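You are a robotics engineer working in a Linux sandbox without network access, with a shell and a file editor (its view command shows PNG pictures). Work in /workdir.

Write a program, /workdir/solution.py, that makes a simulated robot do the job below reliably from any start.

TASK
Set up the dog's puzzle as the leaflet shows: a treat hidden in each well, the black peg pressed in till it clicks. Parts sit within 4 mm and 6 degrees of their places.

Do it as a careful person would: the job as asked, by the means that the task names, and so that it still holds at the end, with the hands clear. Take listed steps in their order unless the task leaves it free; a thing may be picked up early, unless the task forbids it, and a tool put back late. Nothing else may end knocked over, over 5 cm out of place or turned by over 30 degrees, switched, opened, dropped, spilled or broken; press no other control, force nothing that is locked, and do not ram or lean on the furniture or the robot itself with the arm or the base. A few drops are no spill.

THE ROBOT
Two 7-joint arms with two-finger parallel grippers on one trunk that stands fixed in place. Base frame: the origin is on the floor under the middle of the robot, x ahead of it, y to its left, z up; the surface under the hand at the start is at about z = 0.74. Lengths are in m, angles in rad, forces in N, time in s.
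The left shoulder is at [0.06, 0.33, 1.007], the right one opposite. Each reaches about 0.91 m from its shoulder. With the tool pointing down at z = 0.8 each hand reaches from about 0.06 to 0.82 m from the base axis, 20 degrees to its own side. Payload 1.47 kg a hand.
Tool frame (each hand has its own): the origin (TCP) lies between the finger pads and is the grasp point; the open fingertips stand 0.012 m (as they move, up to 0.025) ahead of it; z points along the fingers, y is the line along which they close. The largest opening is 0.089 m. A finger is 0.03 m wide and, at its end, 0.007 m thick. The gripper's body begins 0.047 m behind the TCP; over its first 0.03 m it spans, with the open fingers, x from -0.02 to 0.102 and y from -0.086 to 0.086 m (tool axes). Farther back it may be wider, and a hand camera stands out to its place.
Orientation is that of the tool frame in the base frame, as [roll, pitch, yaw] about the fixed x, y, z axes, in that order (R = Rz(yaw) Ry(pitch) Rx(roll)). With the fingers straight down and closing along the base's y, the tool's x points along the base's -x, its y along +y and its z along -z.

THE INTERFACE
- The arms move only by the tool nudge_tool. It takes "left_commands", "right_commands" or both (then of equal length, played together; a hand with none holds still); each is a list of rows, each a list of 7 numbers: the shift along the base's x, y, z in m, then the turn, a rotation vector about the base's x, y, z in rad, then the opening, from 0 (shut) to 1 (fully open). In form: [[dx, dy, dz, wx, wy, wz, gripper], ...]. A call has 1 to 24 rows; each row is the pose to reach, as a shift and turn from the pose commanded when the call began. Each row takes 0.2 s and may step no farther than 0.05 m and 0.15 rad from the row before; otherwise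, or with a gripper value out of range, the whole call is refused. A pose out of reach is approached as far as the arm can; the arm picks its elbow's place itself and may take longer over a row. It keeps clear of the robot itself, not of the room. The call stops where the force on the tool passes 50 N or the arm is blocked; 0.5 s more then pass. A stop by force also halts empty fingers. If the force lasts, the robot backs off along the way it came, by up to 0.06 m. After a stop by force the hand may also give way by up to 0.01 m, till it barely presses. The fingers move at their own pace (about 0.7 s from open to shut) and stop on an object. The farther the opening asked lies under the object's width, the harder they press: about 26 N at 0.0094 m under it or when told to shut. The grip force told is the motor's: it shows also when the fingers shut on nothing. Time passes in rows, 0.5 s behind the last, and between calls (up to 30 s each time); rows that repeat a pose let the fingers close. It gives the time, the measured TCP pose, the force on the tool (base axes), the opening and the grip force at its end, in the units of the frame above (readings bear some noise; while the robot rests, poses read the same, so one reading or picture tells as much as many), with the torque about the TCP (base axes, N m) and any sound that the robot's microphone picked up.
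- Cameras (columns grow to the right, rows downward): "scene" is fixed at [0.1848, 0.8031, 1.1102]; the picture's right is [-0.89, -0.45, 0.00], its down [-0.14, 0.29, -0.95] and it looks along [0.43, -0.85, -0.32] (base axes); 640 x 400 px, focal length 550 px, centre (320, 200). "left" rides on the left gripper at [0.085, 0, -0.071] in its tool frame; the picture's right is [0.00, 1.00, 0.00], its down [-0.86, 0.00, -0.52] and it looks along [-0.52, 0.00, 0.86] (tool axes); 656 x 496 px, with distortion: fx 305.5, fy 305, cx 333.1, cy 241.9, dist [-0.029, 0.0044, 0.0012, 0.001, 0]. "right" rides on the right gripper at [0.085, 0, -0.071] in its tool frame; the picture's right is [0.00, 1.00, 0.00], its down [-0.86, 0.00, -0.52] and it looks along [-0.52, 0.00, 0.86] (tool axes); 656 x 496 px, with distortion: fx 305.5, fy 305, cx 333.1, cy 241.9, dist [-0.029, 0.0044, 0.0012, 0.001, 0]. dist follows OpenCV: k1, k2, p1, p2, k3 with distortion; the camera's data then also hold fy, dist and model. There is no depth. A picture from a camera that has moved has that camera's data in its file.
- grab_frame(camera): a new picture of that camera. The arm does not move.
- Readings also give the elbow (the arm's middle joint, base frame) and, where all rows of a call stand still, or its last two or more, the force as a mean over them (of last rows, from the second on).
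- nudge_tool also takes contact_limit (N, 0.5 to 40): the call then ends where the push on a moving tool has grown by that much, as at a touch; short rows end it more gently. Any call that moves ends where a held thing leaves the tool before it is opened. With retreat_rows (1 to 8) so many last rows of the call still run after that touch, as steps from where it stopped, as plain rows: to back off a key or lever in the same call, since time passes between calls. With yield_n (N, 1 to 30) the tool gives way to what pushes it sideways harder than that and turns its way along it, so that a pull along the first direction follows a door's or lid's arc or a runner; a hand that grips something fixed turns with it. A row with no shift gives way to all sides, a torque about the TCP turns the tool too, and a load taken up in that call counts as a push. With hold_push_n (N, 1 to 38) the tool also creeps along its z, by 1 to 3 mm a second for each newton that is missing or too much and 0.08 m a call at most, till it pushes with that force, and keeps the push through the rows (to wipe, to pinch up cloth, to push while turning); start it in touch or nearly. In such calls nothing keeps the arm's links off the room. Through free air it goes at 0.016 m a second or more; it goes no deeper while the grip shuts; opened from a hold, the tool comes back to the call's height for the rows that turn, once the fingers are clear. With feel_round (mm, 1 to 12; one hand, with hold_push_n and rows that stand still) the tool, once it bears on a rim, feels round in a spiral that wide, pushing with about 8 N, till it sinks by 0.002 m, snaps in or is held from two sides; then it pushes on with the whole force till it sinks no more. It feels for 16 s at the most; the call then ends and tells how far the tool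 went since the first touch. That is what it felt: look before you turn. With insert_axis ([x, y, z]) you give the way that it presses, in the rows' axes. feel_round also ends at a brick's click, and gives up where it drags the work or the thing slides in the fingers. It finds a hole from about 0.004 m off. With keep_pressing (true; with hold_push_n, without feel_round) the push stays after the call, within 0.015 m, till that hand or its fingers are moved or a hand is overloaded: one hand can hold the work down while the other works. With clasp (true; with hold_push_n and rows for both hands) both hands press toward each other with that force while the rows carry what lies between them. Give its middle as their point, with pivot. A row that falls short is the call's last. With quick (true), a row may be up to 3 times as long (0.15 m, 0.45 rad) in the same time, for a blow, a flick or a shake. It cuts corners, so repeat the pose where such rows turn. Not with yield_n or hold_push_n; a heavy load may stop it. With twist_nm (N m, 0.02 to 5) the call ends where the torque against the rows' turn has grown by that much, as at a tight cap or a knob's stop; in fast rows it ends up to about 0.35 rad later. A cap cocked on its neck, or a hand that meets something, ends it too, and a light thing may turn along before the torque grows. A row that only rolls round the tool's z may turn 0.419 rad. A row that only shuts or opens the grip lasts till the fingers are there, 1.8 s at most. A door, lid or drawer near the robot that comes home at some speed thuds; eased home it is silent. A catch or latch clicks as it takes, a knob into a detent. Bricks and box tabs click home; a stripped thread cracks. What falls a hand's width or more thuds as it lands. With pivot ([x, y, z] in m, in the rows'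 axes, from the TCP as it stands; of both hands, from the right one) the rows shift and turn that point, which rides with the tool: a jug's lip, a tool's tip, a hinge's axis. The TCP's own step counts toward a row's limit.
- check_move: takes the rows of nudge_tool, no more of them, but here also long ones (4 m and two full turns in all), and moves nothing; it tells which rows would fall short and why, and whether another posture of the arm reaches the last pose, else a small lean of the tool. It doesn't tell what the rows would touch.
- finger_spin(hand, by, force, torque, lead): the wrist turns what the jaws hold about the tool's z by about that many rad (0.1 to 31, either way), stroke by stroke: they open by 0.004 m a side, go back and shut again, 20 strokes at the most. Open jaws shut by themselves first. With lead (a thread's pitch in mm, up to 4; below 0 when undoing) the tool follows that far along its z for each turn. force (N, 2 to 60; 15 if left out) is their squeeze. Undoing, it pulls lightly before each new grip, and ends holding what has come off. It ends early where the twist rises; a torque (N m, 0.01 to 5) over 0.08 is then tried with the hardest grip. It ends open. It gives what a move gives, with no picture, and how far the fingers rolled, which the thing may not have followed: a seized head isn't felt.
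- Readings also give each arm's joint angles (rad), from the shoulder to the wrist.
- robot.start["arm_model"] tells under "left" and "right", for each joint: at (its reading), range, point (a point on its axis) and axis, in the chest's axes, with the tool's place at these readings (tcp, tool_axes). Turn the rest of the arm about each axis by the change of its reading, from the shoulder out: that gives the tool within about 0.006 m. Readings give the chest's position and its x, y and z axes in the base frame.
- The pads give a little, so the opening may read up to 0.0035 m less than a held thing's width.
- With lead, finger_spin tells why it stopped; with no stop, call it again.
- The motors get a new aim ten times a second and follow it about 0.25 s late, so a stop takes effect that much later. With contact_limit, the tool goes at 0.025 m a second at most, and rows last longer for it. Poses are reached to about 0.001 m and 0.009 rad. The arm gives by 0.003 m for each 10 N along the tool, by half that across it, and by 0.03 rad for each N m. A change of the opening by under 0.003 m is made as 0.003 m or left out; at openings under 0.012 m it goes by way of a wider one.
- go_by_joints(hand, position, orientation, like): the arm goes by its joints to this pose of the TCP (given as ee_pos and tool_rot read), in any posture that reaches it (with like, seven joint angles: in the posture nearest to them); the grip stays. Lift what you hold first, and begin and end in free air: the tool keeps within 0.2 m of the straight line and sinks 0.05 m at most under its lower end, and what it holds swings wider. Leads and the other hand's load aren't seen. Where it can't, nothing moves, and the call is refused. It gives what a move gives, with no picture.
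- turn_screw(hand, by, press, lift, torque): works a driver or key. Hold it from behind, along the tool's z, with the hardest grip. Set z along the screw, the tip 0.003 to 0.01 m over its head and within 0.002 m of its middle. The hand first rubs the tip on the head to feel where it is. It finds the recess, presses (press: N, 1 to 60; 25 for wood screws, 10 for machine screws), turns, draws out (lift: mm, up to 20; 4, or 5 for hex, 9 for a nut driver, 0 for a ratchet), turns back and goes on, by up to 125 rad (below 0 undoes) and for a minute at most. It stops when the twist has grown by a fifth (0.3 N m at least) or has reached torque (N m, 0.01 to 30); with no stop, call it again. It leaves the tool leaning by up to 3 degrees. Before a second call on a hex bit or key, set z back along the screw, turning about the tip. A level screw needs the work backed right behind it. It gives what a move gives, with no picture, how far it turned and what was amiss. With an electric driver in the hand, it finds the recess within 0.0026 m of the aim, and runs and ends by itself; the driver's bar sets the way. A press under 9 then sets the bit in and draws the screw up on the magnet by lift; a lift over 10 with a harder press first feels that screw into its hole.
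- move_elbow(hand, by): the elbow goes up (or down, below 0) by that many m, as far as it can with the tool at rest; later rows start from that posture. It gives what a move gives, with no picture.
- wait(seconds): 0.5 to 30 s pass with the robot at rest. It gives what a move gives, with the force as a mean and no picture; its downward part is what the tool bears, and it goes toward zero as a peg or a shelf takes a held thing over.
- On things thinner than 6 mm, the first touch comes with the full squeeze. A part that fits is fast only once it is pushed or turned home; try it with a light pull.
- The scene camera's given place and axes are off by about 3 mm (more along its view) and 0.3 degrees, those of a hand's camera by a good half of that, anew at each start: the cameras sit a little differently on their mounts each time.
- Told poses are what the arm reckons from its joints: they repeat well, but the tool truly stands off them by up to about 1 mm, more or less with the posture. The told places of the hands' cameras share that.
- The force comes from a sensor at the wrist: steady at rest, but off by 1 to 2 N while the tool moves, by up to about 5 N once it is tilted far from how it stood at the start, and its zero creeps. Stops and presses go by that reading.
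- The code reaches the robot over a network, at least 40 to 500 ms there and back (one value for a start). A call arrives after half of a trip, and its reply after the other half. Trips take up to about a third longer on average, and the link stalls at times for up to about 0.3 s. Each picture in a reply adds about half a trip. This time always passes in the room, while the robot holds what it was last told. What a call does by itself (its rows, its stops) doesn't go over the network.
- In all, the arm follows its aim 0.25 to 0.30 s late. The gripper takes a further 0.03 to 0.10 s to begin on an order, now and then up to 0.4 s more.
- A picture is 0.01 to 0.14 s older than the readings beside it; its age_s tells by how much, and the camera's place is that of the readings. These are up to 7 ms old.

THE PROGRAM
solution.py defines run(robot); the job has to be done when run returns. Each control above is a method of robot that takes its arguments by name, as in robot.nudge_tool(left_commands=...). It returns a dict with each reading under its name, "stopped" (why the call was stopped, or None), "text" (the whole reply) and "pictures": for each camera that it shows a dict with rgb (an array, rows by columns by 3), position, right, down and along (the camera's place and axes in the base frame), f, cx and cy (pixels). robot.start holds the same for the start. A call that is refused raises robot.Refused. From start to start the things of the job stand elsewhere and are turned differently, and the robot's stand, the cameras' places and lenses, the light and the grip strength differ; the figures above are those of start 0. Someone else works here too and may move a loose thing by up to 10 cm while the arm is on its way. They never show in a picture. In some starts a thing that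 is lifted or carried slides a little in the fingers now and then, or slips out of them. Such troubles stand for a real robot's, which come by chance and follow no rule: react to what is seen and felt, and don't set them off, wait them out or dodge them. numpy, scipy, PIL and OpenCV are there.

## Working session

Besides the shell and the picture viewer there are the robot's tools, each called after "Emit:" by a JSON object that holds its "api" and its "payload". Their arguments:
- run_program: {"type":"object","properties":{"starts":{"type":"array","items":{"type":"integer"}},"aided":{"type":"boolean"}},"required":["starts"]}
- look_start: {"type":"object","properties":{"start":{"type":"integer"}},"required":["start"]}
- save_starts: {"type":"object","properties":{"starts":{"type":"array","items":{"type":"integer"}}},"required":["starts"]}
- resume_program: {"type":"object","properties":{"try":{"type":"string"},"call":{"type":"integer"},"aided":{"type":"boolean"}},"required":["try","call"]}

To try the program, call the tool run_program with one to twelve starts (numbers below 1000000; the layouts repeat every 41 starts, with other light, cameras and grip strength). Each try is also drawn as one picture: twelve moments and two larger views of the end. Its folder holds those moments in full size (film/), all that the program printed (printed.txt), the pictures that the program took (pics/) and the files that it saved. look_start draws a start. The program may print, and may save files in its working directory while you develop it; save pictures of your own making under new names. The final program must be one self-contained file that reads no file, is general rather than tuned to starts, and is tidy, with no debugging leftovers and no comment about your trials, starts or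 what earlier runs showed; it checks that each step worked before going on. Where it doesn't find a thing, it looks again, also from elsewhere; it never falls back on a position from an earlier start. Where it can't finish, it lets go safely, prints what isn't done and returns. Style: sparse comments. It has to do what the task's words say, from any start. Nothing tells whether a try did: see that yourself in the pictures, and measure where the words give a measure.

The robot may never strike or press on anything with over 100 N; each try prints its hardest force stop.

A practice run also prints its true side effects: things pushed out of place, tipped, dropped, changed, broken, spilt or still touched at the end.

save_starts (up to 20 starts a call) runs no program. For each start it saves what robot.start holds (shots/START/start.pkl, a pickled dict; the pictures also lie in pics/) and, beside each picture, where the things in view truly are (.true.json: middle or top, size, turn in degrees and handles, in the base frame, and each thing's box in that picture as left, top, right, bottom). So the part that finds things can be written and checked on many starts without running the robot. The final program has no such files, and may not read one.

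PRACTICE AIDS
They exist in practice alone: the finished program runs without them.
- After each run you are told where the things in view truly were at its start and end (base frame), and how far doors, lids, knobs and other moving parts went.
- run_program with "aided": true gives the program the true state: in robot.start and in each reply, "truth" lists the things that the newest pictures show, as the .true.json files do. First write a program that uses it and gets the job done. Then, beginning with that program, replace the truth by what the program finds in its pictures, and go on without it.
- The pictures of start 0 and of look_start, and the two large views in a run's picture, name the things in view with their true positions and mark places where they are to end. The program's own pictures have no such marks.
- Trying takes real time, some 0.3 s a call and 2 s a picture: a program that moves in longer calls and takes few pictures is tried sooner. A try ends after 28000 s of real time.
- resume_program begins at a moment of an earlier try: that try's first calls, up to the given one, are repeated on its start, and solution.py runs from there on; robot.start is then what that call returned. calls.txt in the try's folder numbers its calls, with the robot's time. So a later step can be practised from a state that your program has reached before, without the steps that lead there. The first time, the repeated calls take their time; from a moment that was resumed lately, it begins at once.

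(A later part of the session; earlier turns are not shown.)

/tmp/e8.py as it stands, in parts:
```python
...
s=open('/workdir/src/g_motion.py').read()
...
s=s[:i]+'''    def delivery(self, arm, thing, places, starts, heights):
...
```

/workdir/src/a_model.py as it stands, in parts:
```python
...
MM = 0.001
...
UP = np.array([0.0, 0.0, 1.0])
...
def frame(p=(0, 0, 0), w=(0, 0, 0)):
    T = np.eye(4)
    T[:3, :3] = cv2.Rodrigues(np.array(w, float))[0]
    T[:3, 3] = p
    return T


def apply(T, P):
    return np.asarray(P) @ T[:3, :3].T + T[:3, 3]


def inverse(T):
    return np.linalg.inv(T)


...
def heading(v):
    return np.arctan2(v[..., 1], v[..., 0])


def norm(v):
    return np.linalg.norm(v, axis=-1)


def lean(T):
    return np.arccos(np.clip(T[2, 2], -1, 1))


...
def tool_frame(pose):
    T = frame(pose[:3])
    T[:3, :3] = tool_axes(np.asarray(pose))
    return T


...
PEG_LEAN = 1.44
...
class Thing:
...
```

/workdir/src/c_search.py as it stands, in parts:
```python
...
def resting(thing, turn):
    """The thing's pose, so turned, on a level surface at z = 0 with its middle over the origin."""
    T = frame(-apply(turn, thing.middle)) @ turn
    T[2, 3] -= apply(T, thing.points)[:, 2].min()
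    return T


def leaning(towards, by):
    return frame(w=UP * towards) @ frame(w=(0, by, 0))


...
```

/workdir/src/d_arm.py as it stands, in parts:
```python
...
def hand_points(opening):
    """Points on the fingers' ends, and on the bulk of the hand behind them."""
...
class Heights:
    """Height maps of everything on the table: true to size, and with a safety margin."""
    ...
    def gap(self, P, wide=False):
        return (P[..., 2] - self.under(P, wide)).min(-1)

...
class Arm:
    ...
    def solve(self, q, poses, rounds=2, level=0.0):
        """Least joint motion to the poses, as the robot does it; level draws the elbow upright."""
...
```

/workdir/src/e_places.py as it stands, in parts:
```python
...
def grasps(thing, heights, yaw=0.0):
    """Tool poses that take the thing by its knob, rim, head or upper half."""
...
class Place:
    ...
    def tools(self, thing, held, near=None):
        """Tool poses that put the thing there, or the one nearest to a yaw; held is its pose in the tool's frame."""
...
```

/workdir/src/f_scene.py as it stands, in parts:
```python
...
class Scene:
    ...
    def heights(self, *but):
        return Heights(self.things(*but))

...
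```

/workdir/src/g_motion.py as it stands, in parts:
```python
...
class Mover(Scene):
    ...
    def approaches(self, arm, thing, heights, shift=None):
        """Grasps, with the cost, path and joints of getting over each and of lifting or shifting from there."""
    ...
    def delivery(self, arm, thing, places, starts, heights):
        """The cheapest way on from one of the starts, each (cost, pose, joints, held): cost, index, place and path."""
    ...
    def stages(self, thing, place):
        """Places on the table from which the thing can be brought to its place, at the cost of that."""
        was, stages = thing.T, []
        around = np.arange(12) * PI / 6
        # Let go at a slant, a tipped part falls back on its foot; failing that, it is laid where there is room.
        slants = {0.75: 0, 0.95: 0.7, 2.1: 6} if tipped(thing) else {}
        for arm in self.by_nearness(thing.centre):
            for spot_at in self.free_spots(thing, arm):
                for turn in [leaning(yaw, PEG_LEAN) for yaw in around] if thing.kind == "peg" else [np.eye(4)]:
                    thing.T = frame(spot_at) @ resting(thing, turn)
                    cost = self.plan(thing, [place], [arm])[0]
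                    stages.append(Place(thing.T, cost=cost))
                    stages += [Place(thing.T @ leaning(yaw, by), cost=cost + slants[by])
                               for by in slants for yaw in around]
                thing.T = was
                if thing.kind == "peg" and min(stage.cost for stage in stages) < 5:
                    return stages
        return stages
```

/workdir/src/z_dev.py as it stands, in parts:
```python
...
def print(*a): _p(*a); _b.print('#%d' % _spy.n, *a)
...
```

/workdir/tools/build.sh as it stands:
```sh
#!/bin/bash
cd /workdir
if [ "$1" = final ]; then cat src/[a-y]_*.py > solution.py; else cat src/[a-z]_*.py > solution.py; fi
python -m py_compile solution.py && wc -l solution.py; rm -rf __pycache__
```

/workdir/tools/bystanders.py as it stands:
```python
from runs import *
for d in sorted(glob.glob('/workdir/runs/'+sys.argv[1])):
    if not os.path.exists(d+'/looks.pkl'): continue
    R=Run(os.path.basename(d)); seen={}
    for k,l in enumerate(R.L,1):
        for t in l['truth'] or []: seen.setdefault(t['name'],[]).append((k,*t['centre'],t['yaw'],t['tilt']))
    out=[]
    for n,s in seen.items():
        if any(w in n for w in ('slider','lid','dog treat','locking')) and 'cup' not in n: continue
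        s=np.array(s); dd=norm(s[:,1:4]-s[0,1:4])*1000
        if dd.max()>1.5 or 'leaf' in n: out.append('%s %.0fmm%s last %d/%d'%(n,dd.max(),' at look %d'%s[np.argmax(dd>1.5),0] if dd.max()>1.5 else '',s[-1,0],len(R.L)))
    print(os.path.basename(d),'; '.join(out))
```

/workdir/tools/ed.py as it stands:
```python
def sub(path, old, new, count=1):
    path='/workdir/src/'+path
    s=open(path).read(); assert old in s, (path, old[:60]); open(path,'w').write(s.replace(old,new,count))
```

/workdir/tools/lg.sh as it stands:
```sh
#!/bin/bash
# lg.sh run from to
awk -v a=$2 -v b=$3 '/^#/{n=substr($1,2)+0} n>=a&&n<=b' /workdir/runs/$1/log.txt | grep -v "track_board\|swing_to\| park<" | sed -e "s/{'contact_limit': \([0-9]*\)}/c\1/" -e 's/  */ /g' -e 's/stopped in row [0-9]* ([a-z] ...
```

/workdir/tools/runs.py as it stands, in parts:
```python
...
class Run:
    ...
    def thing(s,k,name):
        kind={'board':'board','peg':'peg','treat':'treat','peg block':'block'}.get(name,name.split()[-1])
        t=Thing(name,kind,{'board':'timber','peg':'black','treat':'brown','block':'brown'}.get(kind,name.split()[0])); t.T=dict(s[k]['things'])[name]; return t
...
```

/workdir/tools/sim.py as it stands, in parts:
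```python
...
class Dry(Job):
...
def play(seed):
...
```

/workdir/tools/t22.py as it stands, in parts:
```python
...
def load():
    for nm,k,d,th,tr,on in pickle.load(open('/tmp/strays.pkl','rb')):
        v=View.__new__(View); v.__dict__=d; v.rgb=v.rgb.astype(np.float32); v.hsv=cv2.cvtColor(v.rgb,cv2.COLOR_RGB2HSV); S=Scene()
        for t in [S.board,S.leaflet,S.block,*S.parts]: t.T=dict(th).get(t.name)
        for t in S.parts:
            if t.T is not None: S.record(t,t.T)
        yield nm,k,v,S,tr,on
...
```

```bash
cd /workdir/tools; cat > t29.py <<'E'
from sim import *
import sim
seed=int(sys.argv[1])
p0=Dry.plan
def plan(s,t,places,arms=None):
    r=p0(s,t,places,arms)
    if not arms and t.kind=='peg':
        print('plan',len(places),'%.1f'%r[0],'peg',t.centre*1000,'dir %.0f lean %.2f'%(np.degrees(heading(t.T[:3,2])),lean(t.T)),r[3],'q',s.right.q,file=sys.stderr)
        if len(places)>1: print('   ',[('%.1f'%p.cost,(p.T[:2,3]*1000).round(),round(np.degrees(heading(p.T[:3,2])))) for p in sorted(places,key=lambda p:p.cost)[:4]],file=sys.stderr)
    return r
Dry.plan=plan
h0=Dry.hover
def hover(s,arm,places):
    r=h0(s,arm,places)
    if arm.load.kind=='peg': print('hover',r[0].cost,r[0].T[:3,3]*1000,round(np.degrees(heading(r[0].T[:3,2]))),r[1],file=sys.stderr)
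    return r
Dry.hover=hover
print(play(seed))
E
python t29.py 3
```

```text
3 tL1.9 tL1.3 tL1.1 tL0.8 tL1.4 sR0.5 sR1.4 sR1.4 sR0.7 pXX pR6.1 pXX pR5.0 pXX pR4.9 pXX pR4.8 pXX pR4.8 pXX pR5.9 pR5.2 tL0.9 tL0.9 tL0.3 tL0.8 lL0.6 lL1.8 lL0.8 B[(37, ''), (48, '')] n262 cpu111  ['Trying again: there is no way to bring the peg']plan 1 inf peg [ 760.23 -235.07  749.79] dir 66 lean 1.44 None q [ 0.27  0.38  0.01  1.95  0.56  0.73 -1.59]
plan 11 6.1 peg [ 760.23 -235.07  749.79] dir 66 lean 1.44 [ 0.77 -0.22  0.77  1.15  0.18  0.  ] q [ 0.27  0.38  0.01  1.95  0.56  0.73 -1.59]
    [('4.3', array([ 510., -274.]), -90), ('4.6', array([ 523., -278.]), -120), ('4.7', array([ 497., -278.]), -60), ('4.7', array([ 510., -326.]), 90)]
hover 4.677215531397014 [ 510.   -325.78  746.51] 90 [ 0.51 -0.28  0.77  1.57  0.18 -0.  ]
plan 1 inf peg [ 510.  -300.   748.9] dir 90 lean 1.44 None q [ 0.21  0.16 -0.17  2.29  0.32  0.71 -1.77]
plan 11 5.0 peg [ 510.  -300.   748.9] dir 90 lean 1.44 [ 0.51 -0.28  0.77  1.57  0.    0.  ] q [ 0.21  0.16 -0.17  2.29  0.32  0.71 -1.77]
    [('4.4', array([ 510., -274.]), -90), ('4.5', array([ 523., -278.]), -120), ('4.6', array([ 510., -326.]), 90), ('4.8', array([ 523., -322.]), 120)]
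plan 1 inf peg [ 510.  -300.   748.9] dir 90 lean 1.44 None q [ 0.22  0.16 -0.07  2.14 -0.27  0.96 -0.99]
plan 11 4.9 peg [ 510.  -300.   748.9] dir 90 lean 1.44 [ 0.51 -0.28  0.77  1.57  0.    0.  ] q [ 0.22  0.16 -0.07  2.14 -0.27  0.96 -0.99]
    [('4.6', array([ 510., -326.]), 90), ('4.6', array([ 510., -274.]), -90), ('4.7', array([ 523., -322.]), 120), ('4.7', array([ 523., -278.]), -120)]
hover 4.564341010210624 [ 510.   -325.78  746.51] 90 [ 0.51 -0.28  0.77  1.57  0.    0.  ]
plan 1 inf peg [ 510.  -300.   748.9] dir 90 lean 1.44 None q [ 0.14  0.16 -0.03  2.29  0.01  0.69 -1.47]
plan 11 4.8 peg [ 510.  -300.   748.9] dir 90 lean 1.44 [ 0.51 -0.28  0.77  1.57  0.    0.  ] q [ 0.14  0.16 -0.03  2.29  0.01  0.69 -1.47]
    [('4.4', array([ 510., -274.]), -90), ('4.6', array([ 523., -278.]), -120), ('4.6', array([ 510., -326.]), 90), ('4.7', array([ 523., -322.]), 120)]
hover 4.647060177967814 [ 510.   -325.78  746.51] 90 [ 0.51 -0.28  0.77  1.57  0.    0.  ]
plan 1 inf peg [ 510.  -300.   748.9] dir 90 lean 1.44 None q [ 0.14  0.16 -0.03  2.29  0.01  0.69 -1.47]
plan 11 4.8 peg [ 510.  -300.   748.9] dir 90 lean 1.44 [ 0.51 -0.28  0.77  1.57  0.    0.  ] q [ 0.14  0.16 -0.03  2.29  0.01  0.69 -1.47]
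    [('4.4', array([ 510., -274.]), -90), ('4.6', array([ 523., -278.]), -120), ('4.6', array([ 510., -326.]), 90), ('4.7', array([ 523., -322.]), 120)]
hover 4.64619571973559 [ 510.   -325.78  746.51] 90 [ 0.51 -0.28  0.77  1.57  0.    0.  ]
plan 1 inf peg [ 510.  -300.   748.9] dir 90 lean 1.44 None q [ 0.08  0.16  0.08  2.14 -0.29  0.96 -0.97]
plan 11 5.9 peg [ 510.  -300.   748.9] dir 90 lean 1.44 [ 0.51 -0.28  0.77  1.57  0.    0.  ] q [ 0.08  0.16  0.08  2.14 -0.29  0.96 -0.97]
    [('4.9', array([ 510., -274.]), -90), ('5.0', array([ 497., -278.]), -60), ('5.0', array([ 523., -278.]), -120), ('5.1', array([ 523., -322.]), 120)]
hover 5.1061429062476575 [ 522.89 -322.32  746.51] 120 [ 0.5  -0.28  0.77  2.09  0.    0.  ]
plan 1 5.2 peg [ 510.  -300.   748.9] dir 120 lean 1.44 [ 0.5  -0.28  0.77 -1.05  0.74  0.  ] q [-0.04  0.13  0.15  2.33 -0.03  0.69 -1.97]
hover 0.0 [27.4 45.  24. ] 0 [ 0.58 -0.13  0.82 -1.4  -0.7  -0.  ]
```

```bash
cd /workdir/tools; cat > t30.py <<'E'
from vis import *
p=Thing('peg','peg','black'); H=Heights([])
for dz in (1,.5,0,-.3,-.6,-1,-1.5):
    p.T=frame((.5,-.3,.74+dz*MM))@resting(p,leaning(0,PEG_LEAN))
    g=grasps(p,H); g=g[abs(g[:,5])<.01]
    print(dz,[(round(a[3],1),a[4]) for a in g if a[4]>.55])
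E
python t30.py; grep -h "Trying again" /workdir/runs/01[5-9]*/log.txt | sort | uniq -c | sort -rn
```

```text
1 [(np.float64(0.0), np.float64(0.62)), (np.float64(3.1), np.float64(0.62)), (np.float64(0.0), np.float64(0.74)), (np.float64(3.1), np.float64(0.74)), (np.float64(0.0), np.float64(0.84)), (np.float64(3.1), np.float64(0.84)), (np.float64(0.0), np.float64(0.93)), (np.float64(3.1), np.float64(0.93))]
0.5 [(np.float64(0.0), np.float64(0.62)), (np.float64(3.1), np.float64(0.62)), (np.float64(0.0), np.float64(0.74)), (np.float64(3.1), np.float64(0.74)), (np.float64(0.0), np.float64(0.84)), (np.float64(3.1), np.float64(0.84)), (np.float64(0.0), np.float64(0.93)), (np.float64(3.1), np.float64(0.93))]
0 [(np.float64(0.0), np.float64(0.62)), (np.float64(3.1), np.float64(0.62)), (np.float64(0.0), np.float64(0.74)), (np.float64(3.1), np.float64(0.74)), (np.float64(0.0), np.float64(0.84)), (np.float64(3.1), np.float64(0.84)), (np.float64(0.0), np.float64(0.93)), (np.float64(3.1), np.float64(0.93))]
-0.3 [(np.float64(0.0), np.float64(0.62)), (np.float64(3.1), np.float64(0.62)), (np.float64(0.0), np.float64(0.74)), (np.float64(3.1), np.float64(0.74)), (np.float64(0.0), np.float64(0.84)), (np.float64(3.1), np.float64(0.84)), (np.float64(0.0), np.float64(0.93)), (np.float64(3.1), np.float64(0.93))]
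-0.6 [(np.float64(0.0), np.float64(0.62)), (np.float64(3.1), np.float64(0.62)), (np.float64(0.0), np.float64(0.74)), (np.float64(3.1), np.float64(0.74)), (np.float64(0.0), np.float64(0.84)), (np.float64(3.1), np.float64(0.84)), (np.float64(0.0), np.float64(0.93)), (np.float64(3.1), np.float64(0.93))]
-1 [(np.float64(0.0), np.float64(0.62)), (np.float64(3.1), np.float64(0.62)), (np.float64(0.0), np.float64(0.74)), (np.float64(3.1), np.float64(0.74)), (np.float64(0.0), np.float64(0.84)), (np.float64(3.1), np.float64(0.84)), (np.float64(0.0), np.float64(0.93)), (np.float64(3.1), np.float64(0.93))]
-1.5 [(np.float64(0.0), np.float64(0.62)), (np.float64(3.1), np.float64(0.62)), (np.float64(0.0), np.float64(0.74)), (np.float64(3.1), np.float64(0.74)), (np.float64(0.0), np.float64(0.84)), (np.float64(3.1), np.float64(0.84)), (np.float64(0.0), np.float64(0.93)), (np.float64(3.1), np.float64(0.93))]
     18 Trying again: the treat slipped out of the fingers
     11 Trying again: the peg slipped out of the fingers
      9 Trying again: the peg was not found
      8 Trying again: there is no way to bring the treat
      8 Trying again: the blue lid was not found
      7 Trying again: there is no way to bring the purple slider
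      7 Trying again: there is no way to bring the peg
      6 Trying again: there is no way to bring the blue lid
      6 Trying again: the fingers did not close on the treat
      5 Trying again: the treat is not where it was
      5 Trying again: the peg is not where it was
      4 Trying again: the green slider is not where it was
      3 Trying again: the treat has shifted
      3 Trying again: the orange slider is not where it was
      3 Trying again: the green slider slipped out of the fingers
      3 Trying again: the board is not where it was
      3 Trying again: the blue lid slipped out of the fingers
      2 Trying again: the purple slider slipped out of the fingers
      2 Trying again: the purple slider is not where it was
      2 Trying again: the peg has shifted
      1 Trying again: the red lid slipped out of the fingers
      1 Trying again: the peg is not in its hole
      1 Trying again: the orange slider slipped out of the fingers
      1 Trying again: the blue lid is not where it was
```

```bash
cd /workdir/tools; cat > t31.py <<'E'
from sim import *
import sim
p0=Dry.plan
n=[0]
def plan(s,t,places,arms=None):
    r=p0(s,t,places,arms)
    if not arms and t.kind=='peg' and len(places)==1:
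        n[0]+=1
        if n[0]==2:
            T0=t.T
            for dz in (0,.5,1,1.5):
                t.T=frame((0,0,dz*MM))@T0
                H=s.heights(t); arm=s.right
                poses,cost,paths,joints=s.approaches(arm,t,H)
                print(dz,'plan',p0(s,t,places,[arm])[0],file=sys.stderr)
                for k in np.flatnonzero(np.isfinite(cost)):
                    held=inverse(tool_frame(poses[k]))@t.T
                    e=places[0].tools(t,held)[0,4]
                    if -.75<e<1: print('   ',poses[k]*[1000,1000,1000,1,1,1],'%.1f'%cost[k],'end tilt %.2f'%e,'%.1f'%s.delivery(arm,t,places,[(0,paths[k,-1],joints[k],held)],H)[0],file=sys.stderr)
            sys.exit()
    return r
Dry.plan=plan
print(play(3))
E
python t31.py
```

```text
0 plan inf
0.5 plan inf
1 plan 4.64674845336357
    [ 510.   -272.27  773.98   -1.57    0.74    0.  ] 2.9 end tilt -0.70 1.8
1.5 plan 4.644547223613154
    [ 510.   -272.27  774.48   -1.57    0.74    0.  ] 2.9 end tilt -0.70 1.8
    [ 507.15 -272.22  774.27   -1.59    0.74    0.14] 4.1 end tilt -0.70 2.1
```

```bash
cd /workdir/tools; cat > t31.py <<'E'
from sim import *
import sim
p0=Dry.plan
n=[0]
def plan(s,t,places,arms=None):
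    r=p0(s,t,places,arms)
    if not arms and t.kind=='peg' and len(places)==1:
        n[0]+=1
        if n[0]==2:
            T0=t.T
            for dz in (0,.5,1,1.5):
                t.T=frame((0,0,dz*MM))@T0
                H=s.heights(t); arm=s.right
                poses,cost,paths,joints=s.approaches(arm,t,H)
                print(dz,file=sys.stderr)
                for k in np.flatnonzero((poses[:,4]>.7)&(poses[:,3]<0)&(abs(poses[:,5])<.2)):
                    tips,bulk=hand_points(.038); T=tool_frame(poses[k])
                    q=arm.solve(joints[k][None],poses[k][None],20)
                    print('   ',poses[k]*[1000,1000,1000,1,1,1],'%.1f'%cost[k],'%.1f %.1f'%(H.gap(apply(T,tips))*1000,H.gap(apply(T,bulk),True)*1000),q,file=sys.stderr)
            print(arm.range.T,file=sys.stderr)
            sys.exit()
    return r
Dry.plan=plan
print(play(3))
E
python t31.py
```

```text
0
0.5
1
    [ 510.   -272.27  773.98   -1.57    0.74    0.  ] 2.9 6.1 9.1 [[ 0.6   0.51 -0.2   2.05 -0.68  1.04  2.47]]
1.5
    [ 510.   -272.27  774.48   -1.57    0.74    0.  ] 2.9 6.6 9.6 [[ 0.6   0.51 -0.2   2.05 -0.68  1.04  2.47]]
    [ 507.15 -272.22  774.27   -1.59    0.74    0.14] 4.1 3.0 9.2 [[ 0.55  0.46 -0.13  2.13 -0.82  0.99  2.68]]
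[[-3.05 -2.02 -3.05 -0.05 -3.05 -1.66 -3.05]
 [ 3.05  2.06  3.05  3.16  3.05  3.11  3.05]]
```

```bash
cd /workdir/tools; python - <<'E'
from ed import sub
sub('g_motion.py','''                    thing.T = frame(spot_at) @ resting(thing, turn)
                    cost = self.plan(thing, [place], [arm])[0]
''','''                    thing.T = frame(spot_at - MM * UP) @ resting(thing, turn)       # a little low, for a margin
                    there_already = norm(thing.T[:3, 3] - was[:3, 3]) < 0.01
                    cost = np.inf if there_already else self.plan(thing, [place], [arm])[0]
''')
E
python sim.py "[3,7]"; cd ..; tools/build.sh
```

```text
3 tL1.9 tL1.3 tL1.1 tL0.8 tL1.4 sR0.5 sR1.4 sR1.4 sR0.7 pXX pR6.2 pR5.6 pR4.2 tL0.9 tL0.9 tL0.3 tL0.8 lL0.6 lL1.8 lL0.8 B[(37, ''), (48, '')] n219 cpu57  
7 tL1.9 tL1.0 tL1.4 sR0.7 sR0.8 sR1.4 sR0.7 pR7.5 pR5.4 pR7.3 pR5.2 pR4.4 tL0.9 tL0.9 tL0.9 lL0.7 lL0.7 lL0.5 lL3.1 lL3.4 B[(21, ''), (23, '')] n223 cpu65  
1842 solution.py
```

Emit:
{"api": "run_program", "payload": {"starts": [55,60,59,41,45,48], "aided": true}}

```text
start 55: the program ran to its end; ended at 652 s after 300 calls; force stops 0; side effects: none; picture: runs/020_start55/film.png
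truly, at the start (base frame, m): puzzle board middle [0.57, -0.17, 0.763], turned -95.0 degrees; dog treat middle [0.691, 0.186, 0.752], turned -107.0 degrees; dog treat middle [0.69, 0.141, 0.752], turned -100.0 degrees; dog treat middle [0.689, 0.096, 0.752], turned -93.0 degrees; dog treat middle [0.737, 0.185, 0.752], turned -86.0 degrees; dog treat middle [0.736, 0.14, 0.752], turned -79.0 degrees; dog treat middle [0.735, 0.095, 0.752], turned -72.0 degrees; blue lid middle [0.878, 0.178, 0.759], turned 20.0 degrees; red lid middle [0.582, 0.052, 0.759], turned 3.0 degrees; yellow lid middle [0.419, 0.25, 0.759], turned 168.0 degrees; orange slider middle [0.732, -0.322, 0.757], turned -61.0 degrees; purple slider middle [0.827, -0.436, 0.757], turned 36.0 degrees; green slider middle [0.477, -0.479, 0.757], turned 61.0 degrees; locking peg middle [0.775, -0.115, 0.75], turned 96.0 degrees; cup lid middle [0.597, 0.707, 0.747], turned -90.0 degrees; grounds cup middle [0.587, 0.807, 0.774], turned -90.0 degrees
truly, at the end (base frame, m): puzzle board middle [0.57, -0.17, 0.763], turned -95.0 degrees; blue lid middle [0.512, -0.26, 0.784], turned -71.0 degrees; red lid middle [0.528, -0.07, 0.784], turned -13.0 degrees; yellow lid middle [0.521, -0.165, 0.784], turned 126.0 degrees; orange slider middle [0.62, -0.113, 0.789], turned -95.0 degrees; purple slider middle [0.616, -0.163, 0.789], turned 85.0 degrees; green slider middle [0.625, -0.063, 0.789], turned 85.0 degrees; locking peg middle [0.613, -0.201, 0.773], turned -33.0 degrees; peg block middle [0.707, -0.423, 0.749], turned -90.0 degrees
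#83 Trying again: the green slider slipped out of the fingers
#150 Trying again: the purple slider slipped out of the fingers
#300 The puzzle is set up.
#300 real 1323 cpu 69

start 60: the program ran to its end; ended at 723 s after 347 calls; force stops 0; side effects: none; picture: runs/020_start60/film.png
truly, at the start (base frame, m): puzzle board middle [0.582, 0.003, 0.763], turned -21.0 degrees; dog treat middle [0.64, 0.285, 0.752], turned -84.0 degrees; dog treat middle [0.656, 0.243, 0.752], turned -77.0 degrees; dog treat middle [0.673, 0.201, 0.752], turned -70.0 degrees; dog treat middle [0.683, 0.302, 0.752], turned -63.0 degrees; dog treat middle [0.699, 0.26, 0.752], turned -56.0 degrees; dog treat middle [0.716, 0.218, 0.752], turned -49.0 degrees; blue lid middle [0.525, 0.204, 0.759], turned -92.0 degrees; red lid middle [0.546, 0.323, 0.759], turned -136.0 degrees; yellow lid middle [0.908, 0.279, 0.759], turned 8.0 degrees; orange slider middle [0.675, -0.392, 0.757], turned 67.0 degrees; purple slider middle [0.477, -0.288, 0.757], turned 63.0 degrees; green slider middle [0.518, -0.388, 0.757], turned -134.0 degrees; locking peg middle [0.605, -0.184, 0.75], turned 7.0 degrees; treat dish middle [0.678, 0.252, 0.746], turned -69.0 degrees; peg block middle [0.707, -0.273, 0.749], turned -90.0 degrees
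truly, at the end (base frame, m): puzzle board middle [0.582, 0.003, 0.763], turned -21.0 degrees; blue lid middle [0.653, -0.077, 0.784], turned 173.0 degrees; red lid middle [0.475, -0.009, 0.784], turned -172.0 degrees; yellow lid middle [0.565, -0.043, 0.784], turned -102.0 degrees; orange slider middle [0.544, 0.067, 0.789], turned -21.0 degrees; purple slider middle [0.591, 0.049, 0.789], turned 159.0 degrees; green slider middle [0.496, 0.085, 0.789], turned 159.0 degrees; locking peg middle [0.624, 0.035, 0.773], turned -86.0 degrees
#225 Trying again: the blue lid slipped out of the fingers
#243 Trying again: the blue lid slipped out of the fingers
#290 Trying again: the fingers did not close on the blue lid
#347 The puzzle is set up.
#347 real 1555 cpu 96

start 59: the program ran to its end; ended at 565 s after 217 calls; force stops 0; side effects: none; picture: runs/020_start59/film.png
truly, at the start (base frame, m): puzzle board middle [0.573, -0.019, 0.763], turned 21.0 degrees; dog treat middle [0.686, 0.279, 0.752], turned -113.0 degrees; dog treat middle [0.679, 0.235, 0.752], turned -106.0 degrees; dog treat middle [0.673, 0.19, 0.752], turned -99.0 degrees; dog treat middle [0.731, 0.273, 0.752], turned -92.0 degrees; dog treat middle [0.725, 0.228, 0.752], turned -85.0 degrees; dog treat middle [0.718, 0.183, 0.752], turned -78.0 degrees; blue lid middle [0.528, 0.232, 0.759], turned 64.0 degrees; red lid middle [0.893, 0.313, 0.759], turned -158.0 degrees; yellow lid middle [0.743, 0.383, 0.759], turned 121.0 degrees; orange slider middle [0.809, -0.251, 0.757], turned -70.0 degrees; purple slider middle [0.624, -0.33, 0.757], turned 5.0 degrees; green slider middle [0.603, -0.485, 0.757], turned -123.0 degrees; locking peg middle [0.703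, -0.208, 0.75], turned 44.0 degrees; peg block middle [0.707, -0.323, 0.749], turned -90.0 degrees; cup lid middle [0.597, 0.807, 0.747], turned -90.0 degrees
truly, at the end (base frame, m): puzzle board middle [0.573, -0.019, 0.763], turned 21.0 degrees; dog treat middle [0.686, 0.279, 0.752], turned -113.0 degrees; dog treat middle [0.546, 0.02, 0.755], turned -60.0 degrees; dog treat middle [0.455, -0.016, 0.755], turned -157.0 degrees; dog treat middle [0.731, 0.273, 0.752], turned -92.0 degrees; dog treat middle [0.725, 0.228, 0.752], turned -85.0 degrees; dog treat middle [0.502, 0.001, 0.755], turned -76.0 degrees; blue lid middle [0.528, 0.232, 0.759], turned 64.0 degrees; red lid middle [0.893, 0.313, 0.759], turned -158.0 degrees; yellow lid middle [0.743, 0.383, 0.759], turned 121.0 degrees; orange slider middle [0.502, 0.002, 0.789], turned 21.0 degrees; purple slider middle [0.549, 0.02, 0.789], turned 21.0 degrees; green slider middle [0.455, -0.017, 0.789], turned -159.0 degrees; locking peg middle [0.662, -0.331, 0.75], turned 56.0 degrees; peg block middle [0.707, -0.323, 0.749], turned -90.0 degrees
#68 Trying again: the treat slipped out of the fingers
#155 Trying again: the peg slipped out of the fingers
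#165 Trying again: there is no way to bring the peg
#175 Trying again: there is no way to bring the peg
#184 Trying again: there is no way to bring the peg
#192 Trying again: there is no way to bring the peg
#200 Trying again: there is no way to bring the peg
#208 Trying again: there is no way to bring the peg
#216 Trying again: there is no way to bring the peg
#216 Stopped: too many setbacks
#217 Not done: peg, treats in the ringed wells, blue lid, yellow lid, red lid
#217 real 1167 cpu 172

start 41: the program ran to its end; ended at 613 s after 287 calls; force stops 0; side effects: none; picture: runs/020_start41/film.png
truly, at the start (base frame, m): puzzle board middle [0.549, -0.071, 0.763], turned 94.0 degrees; dog treat middle [0.597, 0.268, 0.752], turned -93.0 degrees; dog treat middle [0.606, 0.224, 0.752], turned -86.0 degrees; dog treat middle [0.615, 0.18, 0.752], turned -79.0 degrees; dog treat middle [0.642, 0.278, 0.752], turned -72.0 degrees; dog treat middle [0.651, 0.234, 0.752], turned -65.0 degrees; dog treat middle [0.66, 0.189, 0.752], turned -58.0 degrees; blue lid middle [0.527, 0.372, 0.759], turned 87.0 degrees; red lid middle [0.87, 0.225, 0.759], turned 50.0 degrees; yellow lid middle [0.447, 0.288, 0.759], turned -166.0 degrees; orange slider middle [0.604, -0.293, 0.757], turned -94.0 degrees; purple slider middle [0.747, -0.179, 0.757], turned 176.0 degrees; green slider middle [0.42, -0.401, 0.757], turned 81.0 degrees; locking peg middle [0.56, -0.482, 0.75], turned -106.0 degrees; treat dish middle [0.628, 0.229, 0.746], turned -78.0 degrees; peg block middle [0.707, -0.323, 0.749], turned -90.0 degrees
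truly, at the end (base frame, m): puzzle board middle [0.548, -0.071, 0.763], turned 94.0 degrees; blue lid middle [0.591, 0.028, 0.784], turned 56.0 degrees; red lid middle [0.605, -0.162, 0.784], turned -21.0 degrees; yellow lid middle [0.598, -0.067, 0.784], turned -178.0 degrees; orange slider middle [0.508, -0.133, 0.789], turned -86.0 degrees; purple slider middle [0.503, -0.082, 0.789], turned -86.0 degrees; green slider middle [0.512, -0.184, 0.789], turned 94.0 degrees; locking peg middle [0.501, -0.047, 0.773], turned 149.0 degrees; treat dish middle [0.629, 0.229, 0.746], turned -78.0 degrees
#198 Trying again: the fingers did not close on the treat
#287 The puzzle is set up.
#287 real 1284 cpu 61

start 45: the program ran to its end; ended at 694 s after 337 calls; force stops 0; side effects: none; picture: runs/020_start45/film.png
truly, at the start (base frame, m): puzzle board middle [0.583, -0.105, 0.763], turned -89.0 degrees; dog treat middle [0.647, 0.22, 0.752], turned -95.0 degrees; dog treat middle [0.655, 0.175, 0.752], turned -88.0 degrees; dog treat middle [0.663, 0.131, 0.752], turned -81.0 degrees; dog treat middle [0.692, 0.228, 0.752], turned -74.0 degrees; dog treat middle [0.7, 0.183, 0.752], turned -67.0 degrees; dog treat middle [0.708, 0.139, 0.752], turned -60.0 degrees; blue lid middle [0.56, 0.251, 0.759], turned 41.0 degrees; red lid middle [0.929, 0.255, 0.759], turned -136.0 degrees; yellow lid middle [0.591, 0.398, 0.759], turned 174.0 degrees; orange slider middle [0.756, -0.18, 0.757], turned 1.0 degrees; purple slider middle [0.438, -0.356, 0.757], turned 113.0 degrees; green slider middle [0.433, -0.241, 0.757], turned 16.0 degrees; locking peg middle [0.761, -0.095, 0.75], turned -111.0 degrees; treat dish middle [0.677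, 0.179, 0.746], turned -80.0 degrees; peg block middle [0.707, -0.323, 0.749], turned -90.0 degrees
truly, at the end (base frame, m): puzzle board middle [0.583, -0.105, 0.763], turned -89.0 degrees; blue lid middle [0.535, -0.201, 0.784], turned -13.0 degrees; red lid middle [0.531, -0.011, 0.784], turned -91.0 degrees; yellow lid middle [0.533, -0.105, 0.784], turned 123.0 degrees; orange slider middle [0.626, -0.045, 0.789], turned 91.0 degrees; purple slider middle [0.627, -0.095, 0.789], turned 91.0 degrees; green slider middle [0.625, 0.006, 0.789], turned 91.0 degrees; locking peg middle [0.628, -0.132, 0.773], turned 51.0 degrees
#57 Trying again: the treat slipped out of the fingers
#92 Trying again: the fingers did not close on the treat
#214 Trying again: the peg slipped out of the fingers
#337 The puzzle is set up.
#337 real 1463 cpu 85

start 48: the program ran to its end; ended at 680 s after 317 calls; force stops 0; side effects: none; picture: runs/020_start48/film.png
truly, at the start (base frame, m): puzzle board middle [0.575, -0.036, 0.763], turned -89.0 degrees; dog treat middle [0.693, 0.273, 0.752], turned -101.0 degrees; dog treat middle [0.697, 0.228, 0.752], turned -94.0 degrees; dog treat middle [0.7, 0.183, 0.752], turned -87.0 degrees; dog treat middle [0.739, 0.276, 0.752], turned -80.0 degrees; dog treat middle [0.742, 0.231, 0.752], turned -73.0 degrees; dog treat middle [0.746, 0.187, 0.752], turned -66.0 degrees; blue lid middle [0.608, 0.321, 0.759], turned -66.0 degrees; red lid middle [0.854, 0.186, 0.759], turned -122.0 degrees; yellow lid middle [0.521, 0.25, 0.759], turned 111.0 degrees; orange slider middle [0.75, -0.102, 0.757], turned -1.0 degrees; purple slider middle [0.618, -0.411, 0.757], turned 132.0 degrees; green slider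 middle [0.454, -0.463, 0.757], turned 152.0 degrees; locking peg middle [0.443, -0.239, 0.75], turned -176.0 degrees; peg block middle [0.707, -0.323, 0.749], turned -90.0 degrees
truly, at the end (base frame, m): puzzle board middle [0.575, -0.036, 0.763], turned -89.0 degrees; blue lid middle [0.526, -0.132, 0.784], turned -124.0 degrees; red lid middle [0.523, 0.057, 0.784], turned 153.0 degrees; yellow lid middle [0.525, -0.037, 0.784], turned 86.0 degrees; orange slider middle [0.619, 0.023, 0.789], turned -89.0 degrees; purple slider middle [0.62, -0.028, 0.789], turned 91.0 degrees; green slider middle [0.618, 0.074, 0.789], turned 92.0 degrees; locking peg middle [0.62, -0.063, 0.773], turned 13.0 degrees
#135 Trying again: the purple slider is not where it was
#167 Trying again: the peg slipped out of the fingers
#253 Trying again: the blue lid slipped out of the fingers
#317 The puzzle is set up.
#317 real 1423 cpu 74
```

```bash
cd /workdir; tools/lg.sh 020_start59 148 186 200; python tools/bystanders.py '020_*' 2>/dev/null || (cd tools; python bystanders.py '020_*'); cat tools/show.py
```

```text
#148 t325 r take<bring c4 [ 712.6 -224.3 767.1] F [-0.5, -0.3, -0.5] op 37.7/0 
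#149 t327 r grip<take [ 712.6 -224.3 767.2] F [-0.7, -0.4, -0.4] op 23.5/28 
#150 t329 r bring<lock c8 [ 712.5 -224.5 796.8] F [-0.6, 0.0, -0.5] op 23.5/28 
#151 LOOK 33 right bring<lock
 sight_load (0.99) grip [ 0.14 -0.19 15.2 ] axis [-0.99 0.01 -0.13] peg [ 702.75 -208.21 779.19] yaw -60.1 lean 82.7 | err [-0.25 -0.21 -0.81] yaw 44.0 tilt 83
#154 t334 r hover<set_down [ 591.7 -270.2 847.2] F [-0.6, -0.2, -0.4] op 0.0/23 {'stopped': 'DEV DROP peg'} [ 0.31 0.36 -0.22 1.94 0.1 0.84 -2.05]
#155 t336 r grip<hover [ 591.7 -270.2 847.2] F [-0.6, -0.2, -0.4] op 0.0/22 
Trying again: the peg slipped out of the fingers
#156 t337 r rise<back_off [ 591.9 -270.2 860.2] F [-0.6, -0.1, -0.4] op 0.0/23 
#157 t340 r view_of<locate [ 562.8 -297.4 901.3] F [-0.6, -0.1, -0.5] op 88.7/0 
#158 LOOK 34 right view_of<locate
#159 t346 r view_of<examine [ 667.8 -350.9 861.8] F [-0.6, -0.3, -0.4] op 88.7/0 [ 0.24 0.71 -0.5 1.41 0.57 1.26 0.9 ]
#161 LOOK 35 right view_of<examine
#162 t352 r view_of<examine [ 634.6 -328.6 861.2] F [-0.6, -0.2, -0.2] op 88.7/0 
#163 LOOK 36 right view_of<examine
#164 t356 r view_of<examine [ 667.4 -305.5 861.1] F [-0.5, -0.2, -0.3] op 88.7/0 
#165 LOOK 37 right view_of<examine
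 examine True [0.67] peg [ 661.69 -332.3 748.71] yaw 106.0 lean 82.5 | err [-0.31 -1.3 -1.29] yaw 56.0 tilt 82
 plan None peg cost inf None
 stages [4.56 4.68 4.86 4.93 5.02 5.1 5.21 5.57 5.91 5.97 6.6 inf]
 plan None peg cost inf None
Trying again: there is no way to bring the peg
#166 t370 r view_of<locate [ 658.1 -379.4 901.5] F [-0.5, -0.4, -0.4] op 88.7/0 [-0.61 0.59 0.51 1.54 0.13 1.12 -1.73]
#168 LOOK 38 right view_of<locate
#169 t376 r view_of<examine [ 663.5 -365.4 880.5] F [-0.4, -0.4, -0.5] op 88.7/0 
#170 t379 r view_of<examine [ 668.1 -352.1 861.4] F [-0.6, -0.2, -0.4] op 88.7/0 
#171 LOOK 39 right view_of<examine
#172 t383 r view_of<examine [ 635.1 -330. 861.2] F [-0.5, -0.1, -0.3] op 88.7/0 
#173 LOOK 40 right view_of<examine
#174 t387 r view_of<examine [ 668.4 -307.5 861.7] F [-0.5, -0.3, -0.2] op 88.7/0 
#175 LOOK 41 right view_of<examine
 examine True [0.69] peg [ 661.78 -332.39 748.98] yaw 106.0 lean 82.5 | err [-0.22 -1.39 -1.02] yaw 56.0 tilt 82
 plan None peg cost inf None
 stages [4.8 4.95 5.03 5.28 5.43 5.45 5.54 5.72 6.34 7.88 8.71 inf]
 plan None peg cost inf None
Trying again: there is no way to bring the peg
#176 t402 r view_of<locate [ 657.4 -379.8 901.5] F [-0.5, -0.4, -0.5] op 88.7/0 
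#177 LOOK 42 right view_of<locate
#178 t406 r view_of<examine [ 663.9 -364.9 879.6] F [-0.5, -0.5, -0.4] op 88.7/0 
#179 t409 r view_of<examine [ 668.5 -352.7 862. ] F [-0.5, -0.5, -0.4] op 88.7/0 
#180 LOOK 43 right view_of<examine
#181 t413 r view_of<examine [ 635.5 -329.3 861. ] F [-0.2, -0.3, -0.7] op 88.7/0 
#182 LOOK 44 right view_of<examine
#183 t418 r view_of<examine [ 668.4 -307.2 862.3] F [-0.3, -0.7, -0.5] op 88.7/0 
#184 LOOK 45 right view_of<examine
 examine True [0.66] peg [ 661.75 -332.37 749.03] yaw 106.2 lean 82.5 | err [-0.25 -1.37 -0.97] yaw 56.0 tilt 82
 plan None peg cost inf None
 stages [4.88 5.24 5.26 5.36 5.42 5.64 5.79 6.14 6.97 8.31 8.9 inf]
 plan None peg cost inf None
Trying again: there is no way to bring the peg
#185 t431 r view_of<locate [ 619.8 -355. 901.4] F [-0.5, -0.1, -0.5] op 88.7/0 
#186 LOOK 46 right view_of<locate
020_start41 leaflet 0mm last 63/63
020_start45 leaflet 0mm last 82/82
020_start48 leaflet 0mm last 71/71
020_start55 leaflet 0mm last 66/67
020_start59 leaflet 0mm last 61/61
020_start60 leaflet 0mm last 82/82
from runs import *
cols=int(sys.argv[1]); zoom=float(sys.argv[2]); size=int(sys.argv[3]); ims=[]
for a in sys.argv[4:]:
    if '_' in a: R=Run(a); continue
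    v=R.view(int(a)); ims.append(label(draw(v,[],((333,275 if zoom>1 else 248),248/zoom),size,False),R.dir[-10:]+' '+a))
sheet(ims,cols)
```

View /workdir/runs/020_start59/film.png

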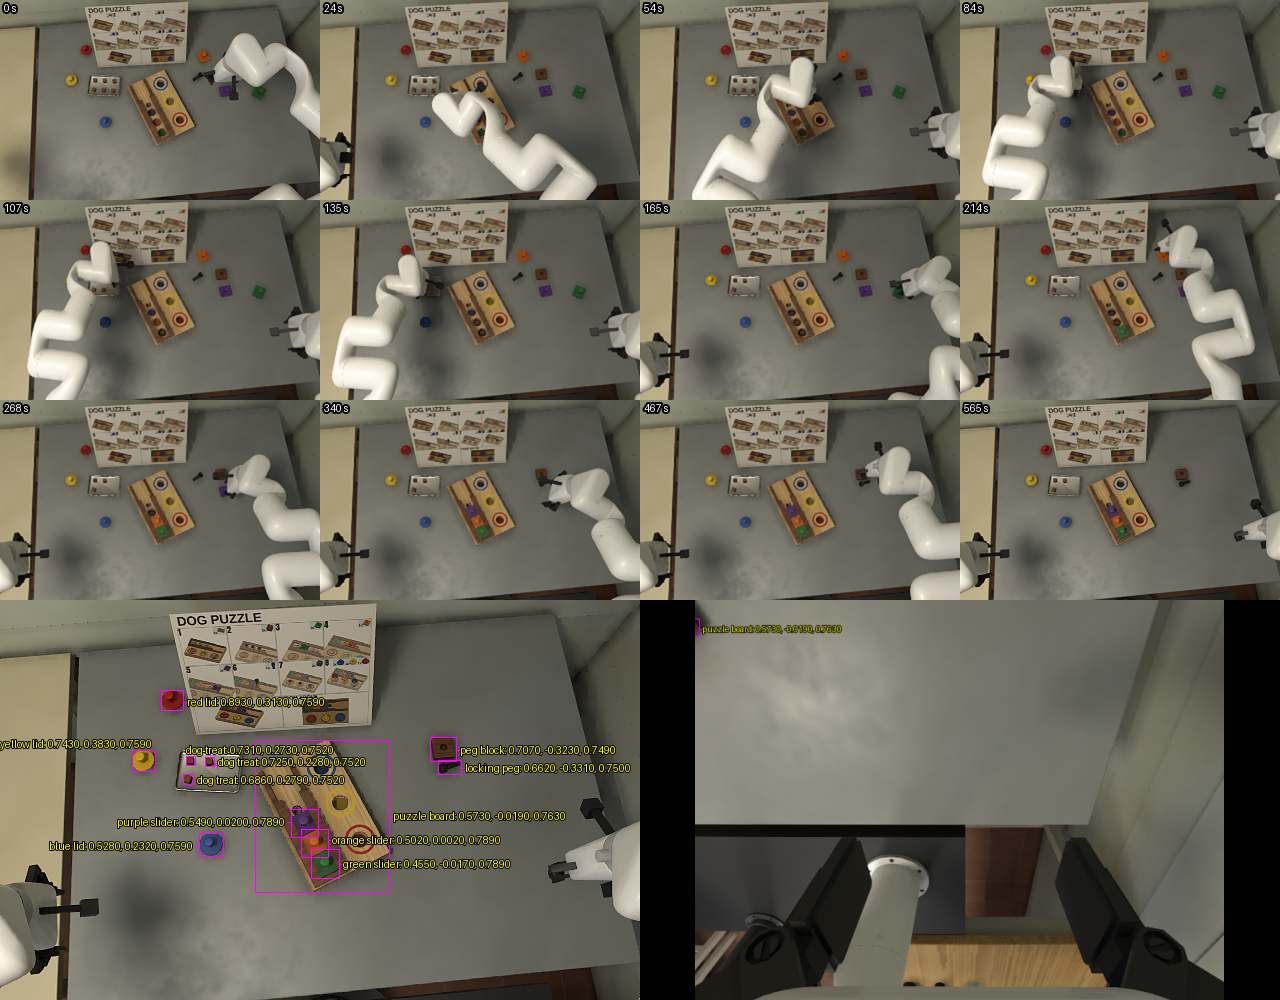

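```bash
cd /workdir; tools/lg.sh 020_start60 240 315 190
```

```text
#242 t485 l hover<set_down [638.2 -42.1 869.8] F [-0.3, 0.3, 0.1] op 0.0/17 {'stopped': 'DEV DROP blue lid'} [ 0.78 0.8 -0.26 1.21 0.04 1.05 0.97]
#243 t486 l grip<hover [638.2 -42.1 869.8] F [-0.3, 0.3, 0.0] op 0.0/17 
Trying again: the blue lid slipped out of the fingers
#246 t496 r view_of<locate [596.2 -63.4 901.8] F [-0.3, -0.2, -0.8] op 88.9/0 
#247 LOOK 53 right view_of<locate
 lid_shows False None
#248 t499 r view_of<locate [ 597.3 -62.4 1021.2] F [-0.3, -0.5, -0.7] op 88.9/0 
#249 LOOK 54 right view_of<locate
 lid_shows False None
#251 t508 l view_of<locate [ 406.4 232.3 1001.3] F [-0.4, 0.5, 0.1] op 88.9/0 
#252 LOOK 55 left view_of<locate
 lid_shows False None
#253 t511 l view_of<locate [ 734.9 226.8 1000.6] F [-0.5, 0.2, -0.2] op 88.9/0 
#254 LOOK 56 left view_of<locate
 lid_shows False None
#256 t519 r view_of<locate [ 734.7 -302.8 1001.5] F [-0.3, -0.5, -0.1] op 88.9/0 
#257 LOOK 57 right view_of<locate
 lid_shows False None
#258 t522 r view_of<examine [650.8 -57.9 893.2] F [-0.1, -0.1, -2.0] op 88.9/0 
#259 LOOK 58 right view_of<examine
#260 t526 r view_of<examine [592.2 -61.6 885.6] F [0.1, -0.4, -1.0] op 88.9/0 
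#261 LOOK 59 right view_of<examine
#262 t530 r view_of<examine [631.1 -17.2 893.6] F [-0.3, -0.5, 0.6] op 88.9/0 
#263 LOOK 60 right view_of<examine
 examine True [0.78] blue lid [636.4 -51.15 791.5 ] yaw -60.9 lean 122.0 | err [-0.6 -0.15 1.5 ] yaw 138.0 tilt 122
 plan None blue lid cost inf None
 stages [0.81 0.81 0.81 0.81 0.81 0.81 0.81 0.81 0.81 0.81 0.81 0.81]
 plan left blue lid cost 5.27 [ 0.64 -0.05 0.81 -2.54 -0.18 0. ]
#265 t559 l take<bring [644.3 -45.8 859. ] F [-0.3, 0.2, -0.1] op 69.9/0 
#266 LOOK 61 left take<bring
 sight True [0.63] blue lid [636.63 -50.46 789.54] yaw -61.4 lean 122.0 | err [-0.37 0.54 -0.46] yaw 138.0 tilt 122
#267 t561 l take<bring [645. -44.7 830.6] F [-0.6, -0.1, 0.0] op 69.9/0 
#268 t563 l take<bring c4 [645.1 -44.7 808.3] F [-0.3, 0.1, 0.1] op 69.9/0 
#269 t565 l grip<take [645. -44.9 808.9] F [-0.5, 0.4, 0.3] op 51.7/28 
#270 t567 l bring<cover c8 [644.9 -45. 839.3] F [-0.1, -0.1, -0.6] op 51.7/28 
#271 t571 l hover<set_down [ 452.3 -205.3 800. ] F [-0.6, 0.1, 0.1] op 51.7/28 [ 0.15 1.02 0.75 1.55 0.58 0.74 -1.95]
#272 LOOK 62 left hover<set_down
 sight_load (0.89) grip [24.53 -0.28 22.57] axis [ 0.94 -0. 0.34] blue lid [ 441.81 -224.05 800.24] yaw -23.9 lean 53.0 | err [-0.19 0.95 -2.76] yaw 135.0 tilt 55
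#273 t573 l set_down<bring [ 452.1 -205. 776.4] F [-0.5, -0.1, 0.1] op 51.7/27 [ 0.17 1.06 0.73 1.54 0.56 0.71 -1.97]
#274 t575 l set_down<bring c4 [ 452.8 -204.7 767.8] F [-0.4, 0.0, 0.0] op 51.7/27 [ 0.17 1.08 0.73 1.53 0.56 0.7 -1.97]
#275 t576 l grip<release [ 452.8 -204.7 767.9] F [-0.4, -0.2, 0.2] op 59.3/0 [ 0.17 1.08 0.73 1.53 0.56 0.7 -1.97]
#276 t579 l rise<release [ 452.7 -205.1 827.8] F [-0.4, 0.2, 0.3] op 59.3/0 [ 0.14 0.95 0.76 1.57 0.56 0.75 -1.9 ]
#278 t586 r view_of<locate [ 408.2 -256.7 901.7] F [-0.2, -0.2, -1.4] op 88.9/0 
#279 LOOK 63 right view_of<locate
 lid_shows False None
#280 t591 r view_of<examine [ 480.7 -214.8 861.6] F [-0.3, -0.1, -1.3] op 88.9/0 
#281 LOOK 64 right view_of<examine
#282 t595 r view_of<examine [ 441.8 -204. 860.8] F [-0.2, -0.6, -0.8] op 88.9/0 
#283 LOOK 65 right view_of<examine
#284 t598 r view_of<examine [ 466.4 -172.2 861.5] F [-0.6, -0.4, 0.1] op 88.9/0 
#285 LOOK 66 right view_of<examine
 examine True [0.90] blue lid [ 468.29 -194.22 761.08] yaw -6.4 lean 0.0 | err [ 0.29 -0.22 2.08] yaw 113.0 tilt 0
 plan right blue lid cost 0.69 [ 0.47 -0.19 0.79 2.62 0. 0. ]
#286 t606 r take<bring [ 468.1 -194.3 837.8] F [-0.3, -0.4, -0.5] op 44.5/0 
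#287 LOOK 67 right take<bring
 sight True [0.97] blue lid [ 469.42 -194.89 759.67] yaw -8.8 lean 0.0 | err [ 1.42 -0.89 0.67] yaw 113.0 tilt 0
#288 t608 r take<bring [ 469.9 -194.8 808. ] F [-0.1, -0.4, -0.6] op 44.5/0 
#289 t610 r take<bring c4 [ 469.6 -195.1 786.5] F [-0.3, -0.5, -0.8] op 44.5/0 
#290 t611 r grip<take [ 469.5 -195. 786.4] F [-0.3, -0.4, -0.8] op 0.0/15 
Trying again: the fingers did not close on the blue lid
#291 t613 r rise<back_off [ 469.3 -194.6 860.4] F [-0.2, -0.4, -0.9] op 0.0/16 
#292 t615 r view_of<locate [ 501.2 -229.5 901.8] F [-0.3, 0.3, -2.0] op 88.5/0 
#293 LOOK 68 right view_of<locate
 lid_shows False None
#294 t619 r view_of<examine [ 501.5 -183.3 881.2] F [-0.7, -0.5, -0.7] op 88.5/0 
#295 t623 r view_of<examine [ 502. -139.7 861.7] F [0.0, -0.2, -1.3] op 88.5/0 
#296 LOOK 69 right view_of<examine
#297 t628 r view_of<examine [ 462.6 -133.5 861.3] F [-0.3, -0.5, -1.1] op 88.5/0 
#298 LOOK 70 right view_of<examine
#299 t631 r view_of<examine [482.9 -98.5 861.2] F [-0.3, -1.0, 0.1] op 88.5/0 
#300 LOOK 71 right view_of<examine
 examine True [0.77] blue lid [ 486.34 -119.47 761.06] yaw -1.9 lean 0.0 | err [-0.66 0.53 2.06] yaw 113.0 tilt 0
 plan right blue lid cost 0.70 [ 0.49 -0.12 0.79 1.05 0. 0. ]
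#301 t637 r take<bring [ 486.6 -118.8 837.8] F [-0.5, -0.5, -0.7] op 43.7/0 
#302 LOOK 72 right take<bring
 sight True [0.79] blue lid [ 485.83 -120.68 759.85] yaw -3.6 lean 0.0 | err [-1.17 -0.68 0.85] yaw 113.0 tilt 0
#303 t639 r take<bring [ 486. -119.9 807.8] F [-0.4, -0.6, -0.7] op 43.7/0 
#304 t641 r take<bring c4 [ 485.7 -120.2 786.4] F [-0.5, -0.7, -0.7] op 43.7/0 
#305 t642 r grip<take [ 485.6 -120.4 786.4] F [-0.4, -0.8, -0.1] op 20.9/28 
#306 t644 r bring<cover c8 [ 485.5 -120.3 816.2] F [-0.3, -0.7, -1.2] op 20.9/28 
#307 t648 r hover<set_down [652.3 -77.5 843.8] F [-0.4, -0.5, -1.0] op 20.9/27 
#308 LOOK 73 right hover<set_down
 sight_load (0.95) grip [-0.41 0.46 12.99] axis [ 0.01 0. -1. ] blue lid [652.99 -77.81 817.31] yaw 56.5 lean 0.9 | err [ 0.99 -1.81 0.31] yaw 173.0 tilt 1
#309 t650 r set_down<bring [652.5 -77.3 823.8] F [-0.6, -0.8, -1.1] op 20.9/28 
#310 t652 r set_down<bring c4 [652.9 -77.9 813.1] F [-0.4, -1.2, -1.0] op 20.9/28 
#311 t653 r grip<release [653. -77.8 813.3] F [-0.4, -0.7, -0.8] op 28.1/0 
#312 t655 r rise<release [652.6 -77.1 874.2] F [-0.2, -0.8, -1.1] op 28.1/0 
#313 LOOK 74 right cover<insist
 lid_shows True blue lid [653. -77.54 786.51] yaw -21.1 lean 0.0 | err [-0. -0.54 2.51] yaw 173.0 tilt 0
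 plan left yellow lid cost 5.04 [ 0.9 0.28 0.79 -0.52 0.84 0. ]
#315 t665 l take<bring [904.8 282.4 835.6] F [-0.2, 0.1, -0.3] op 44.1/0 
```

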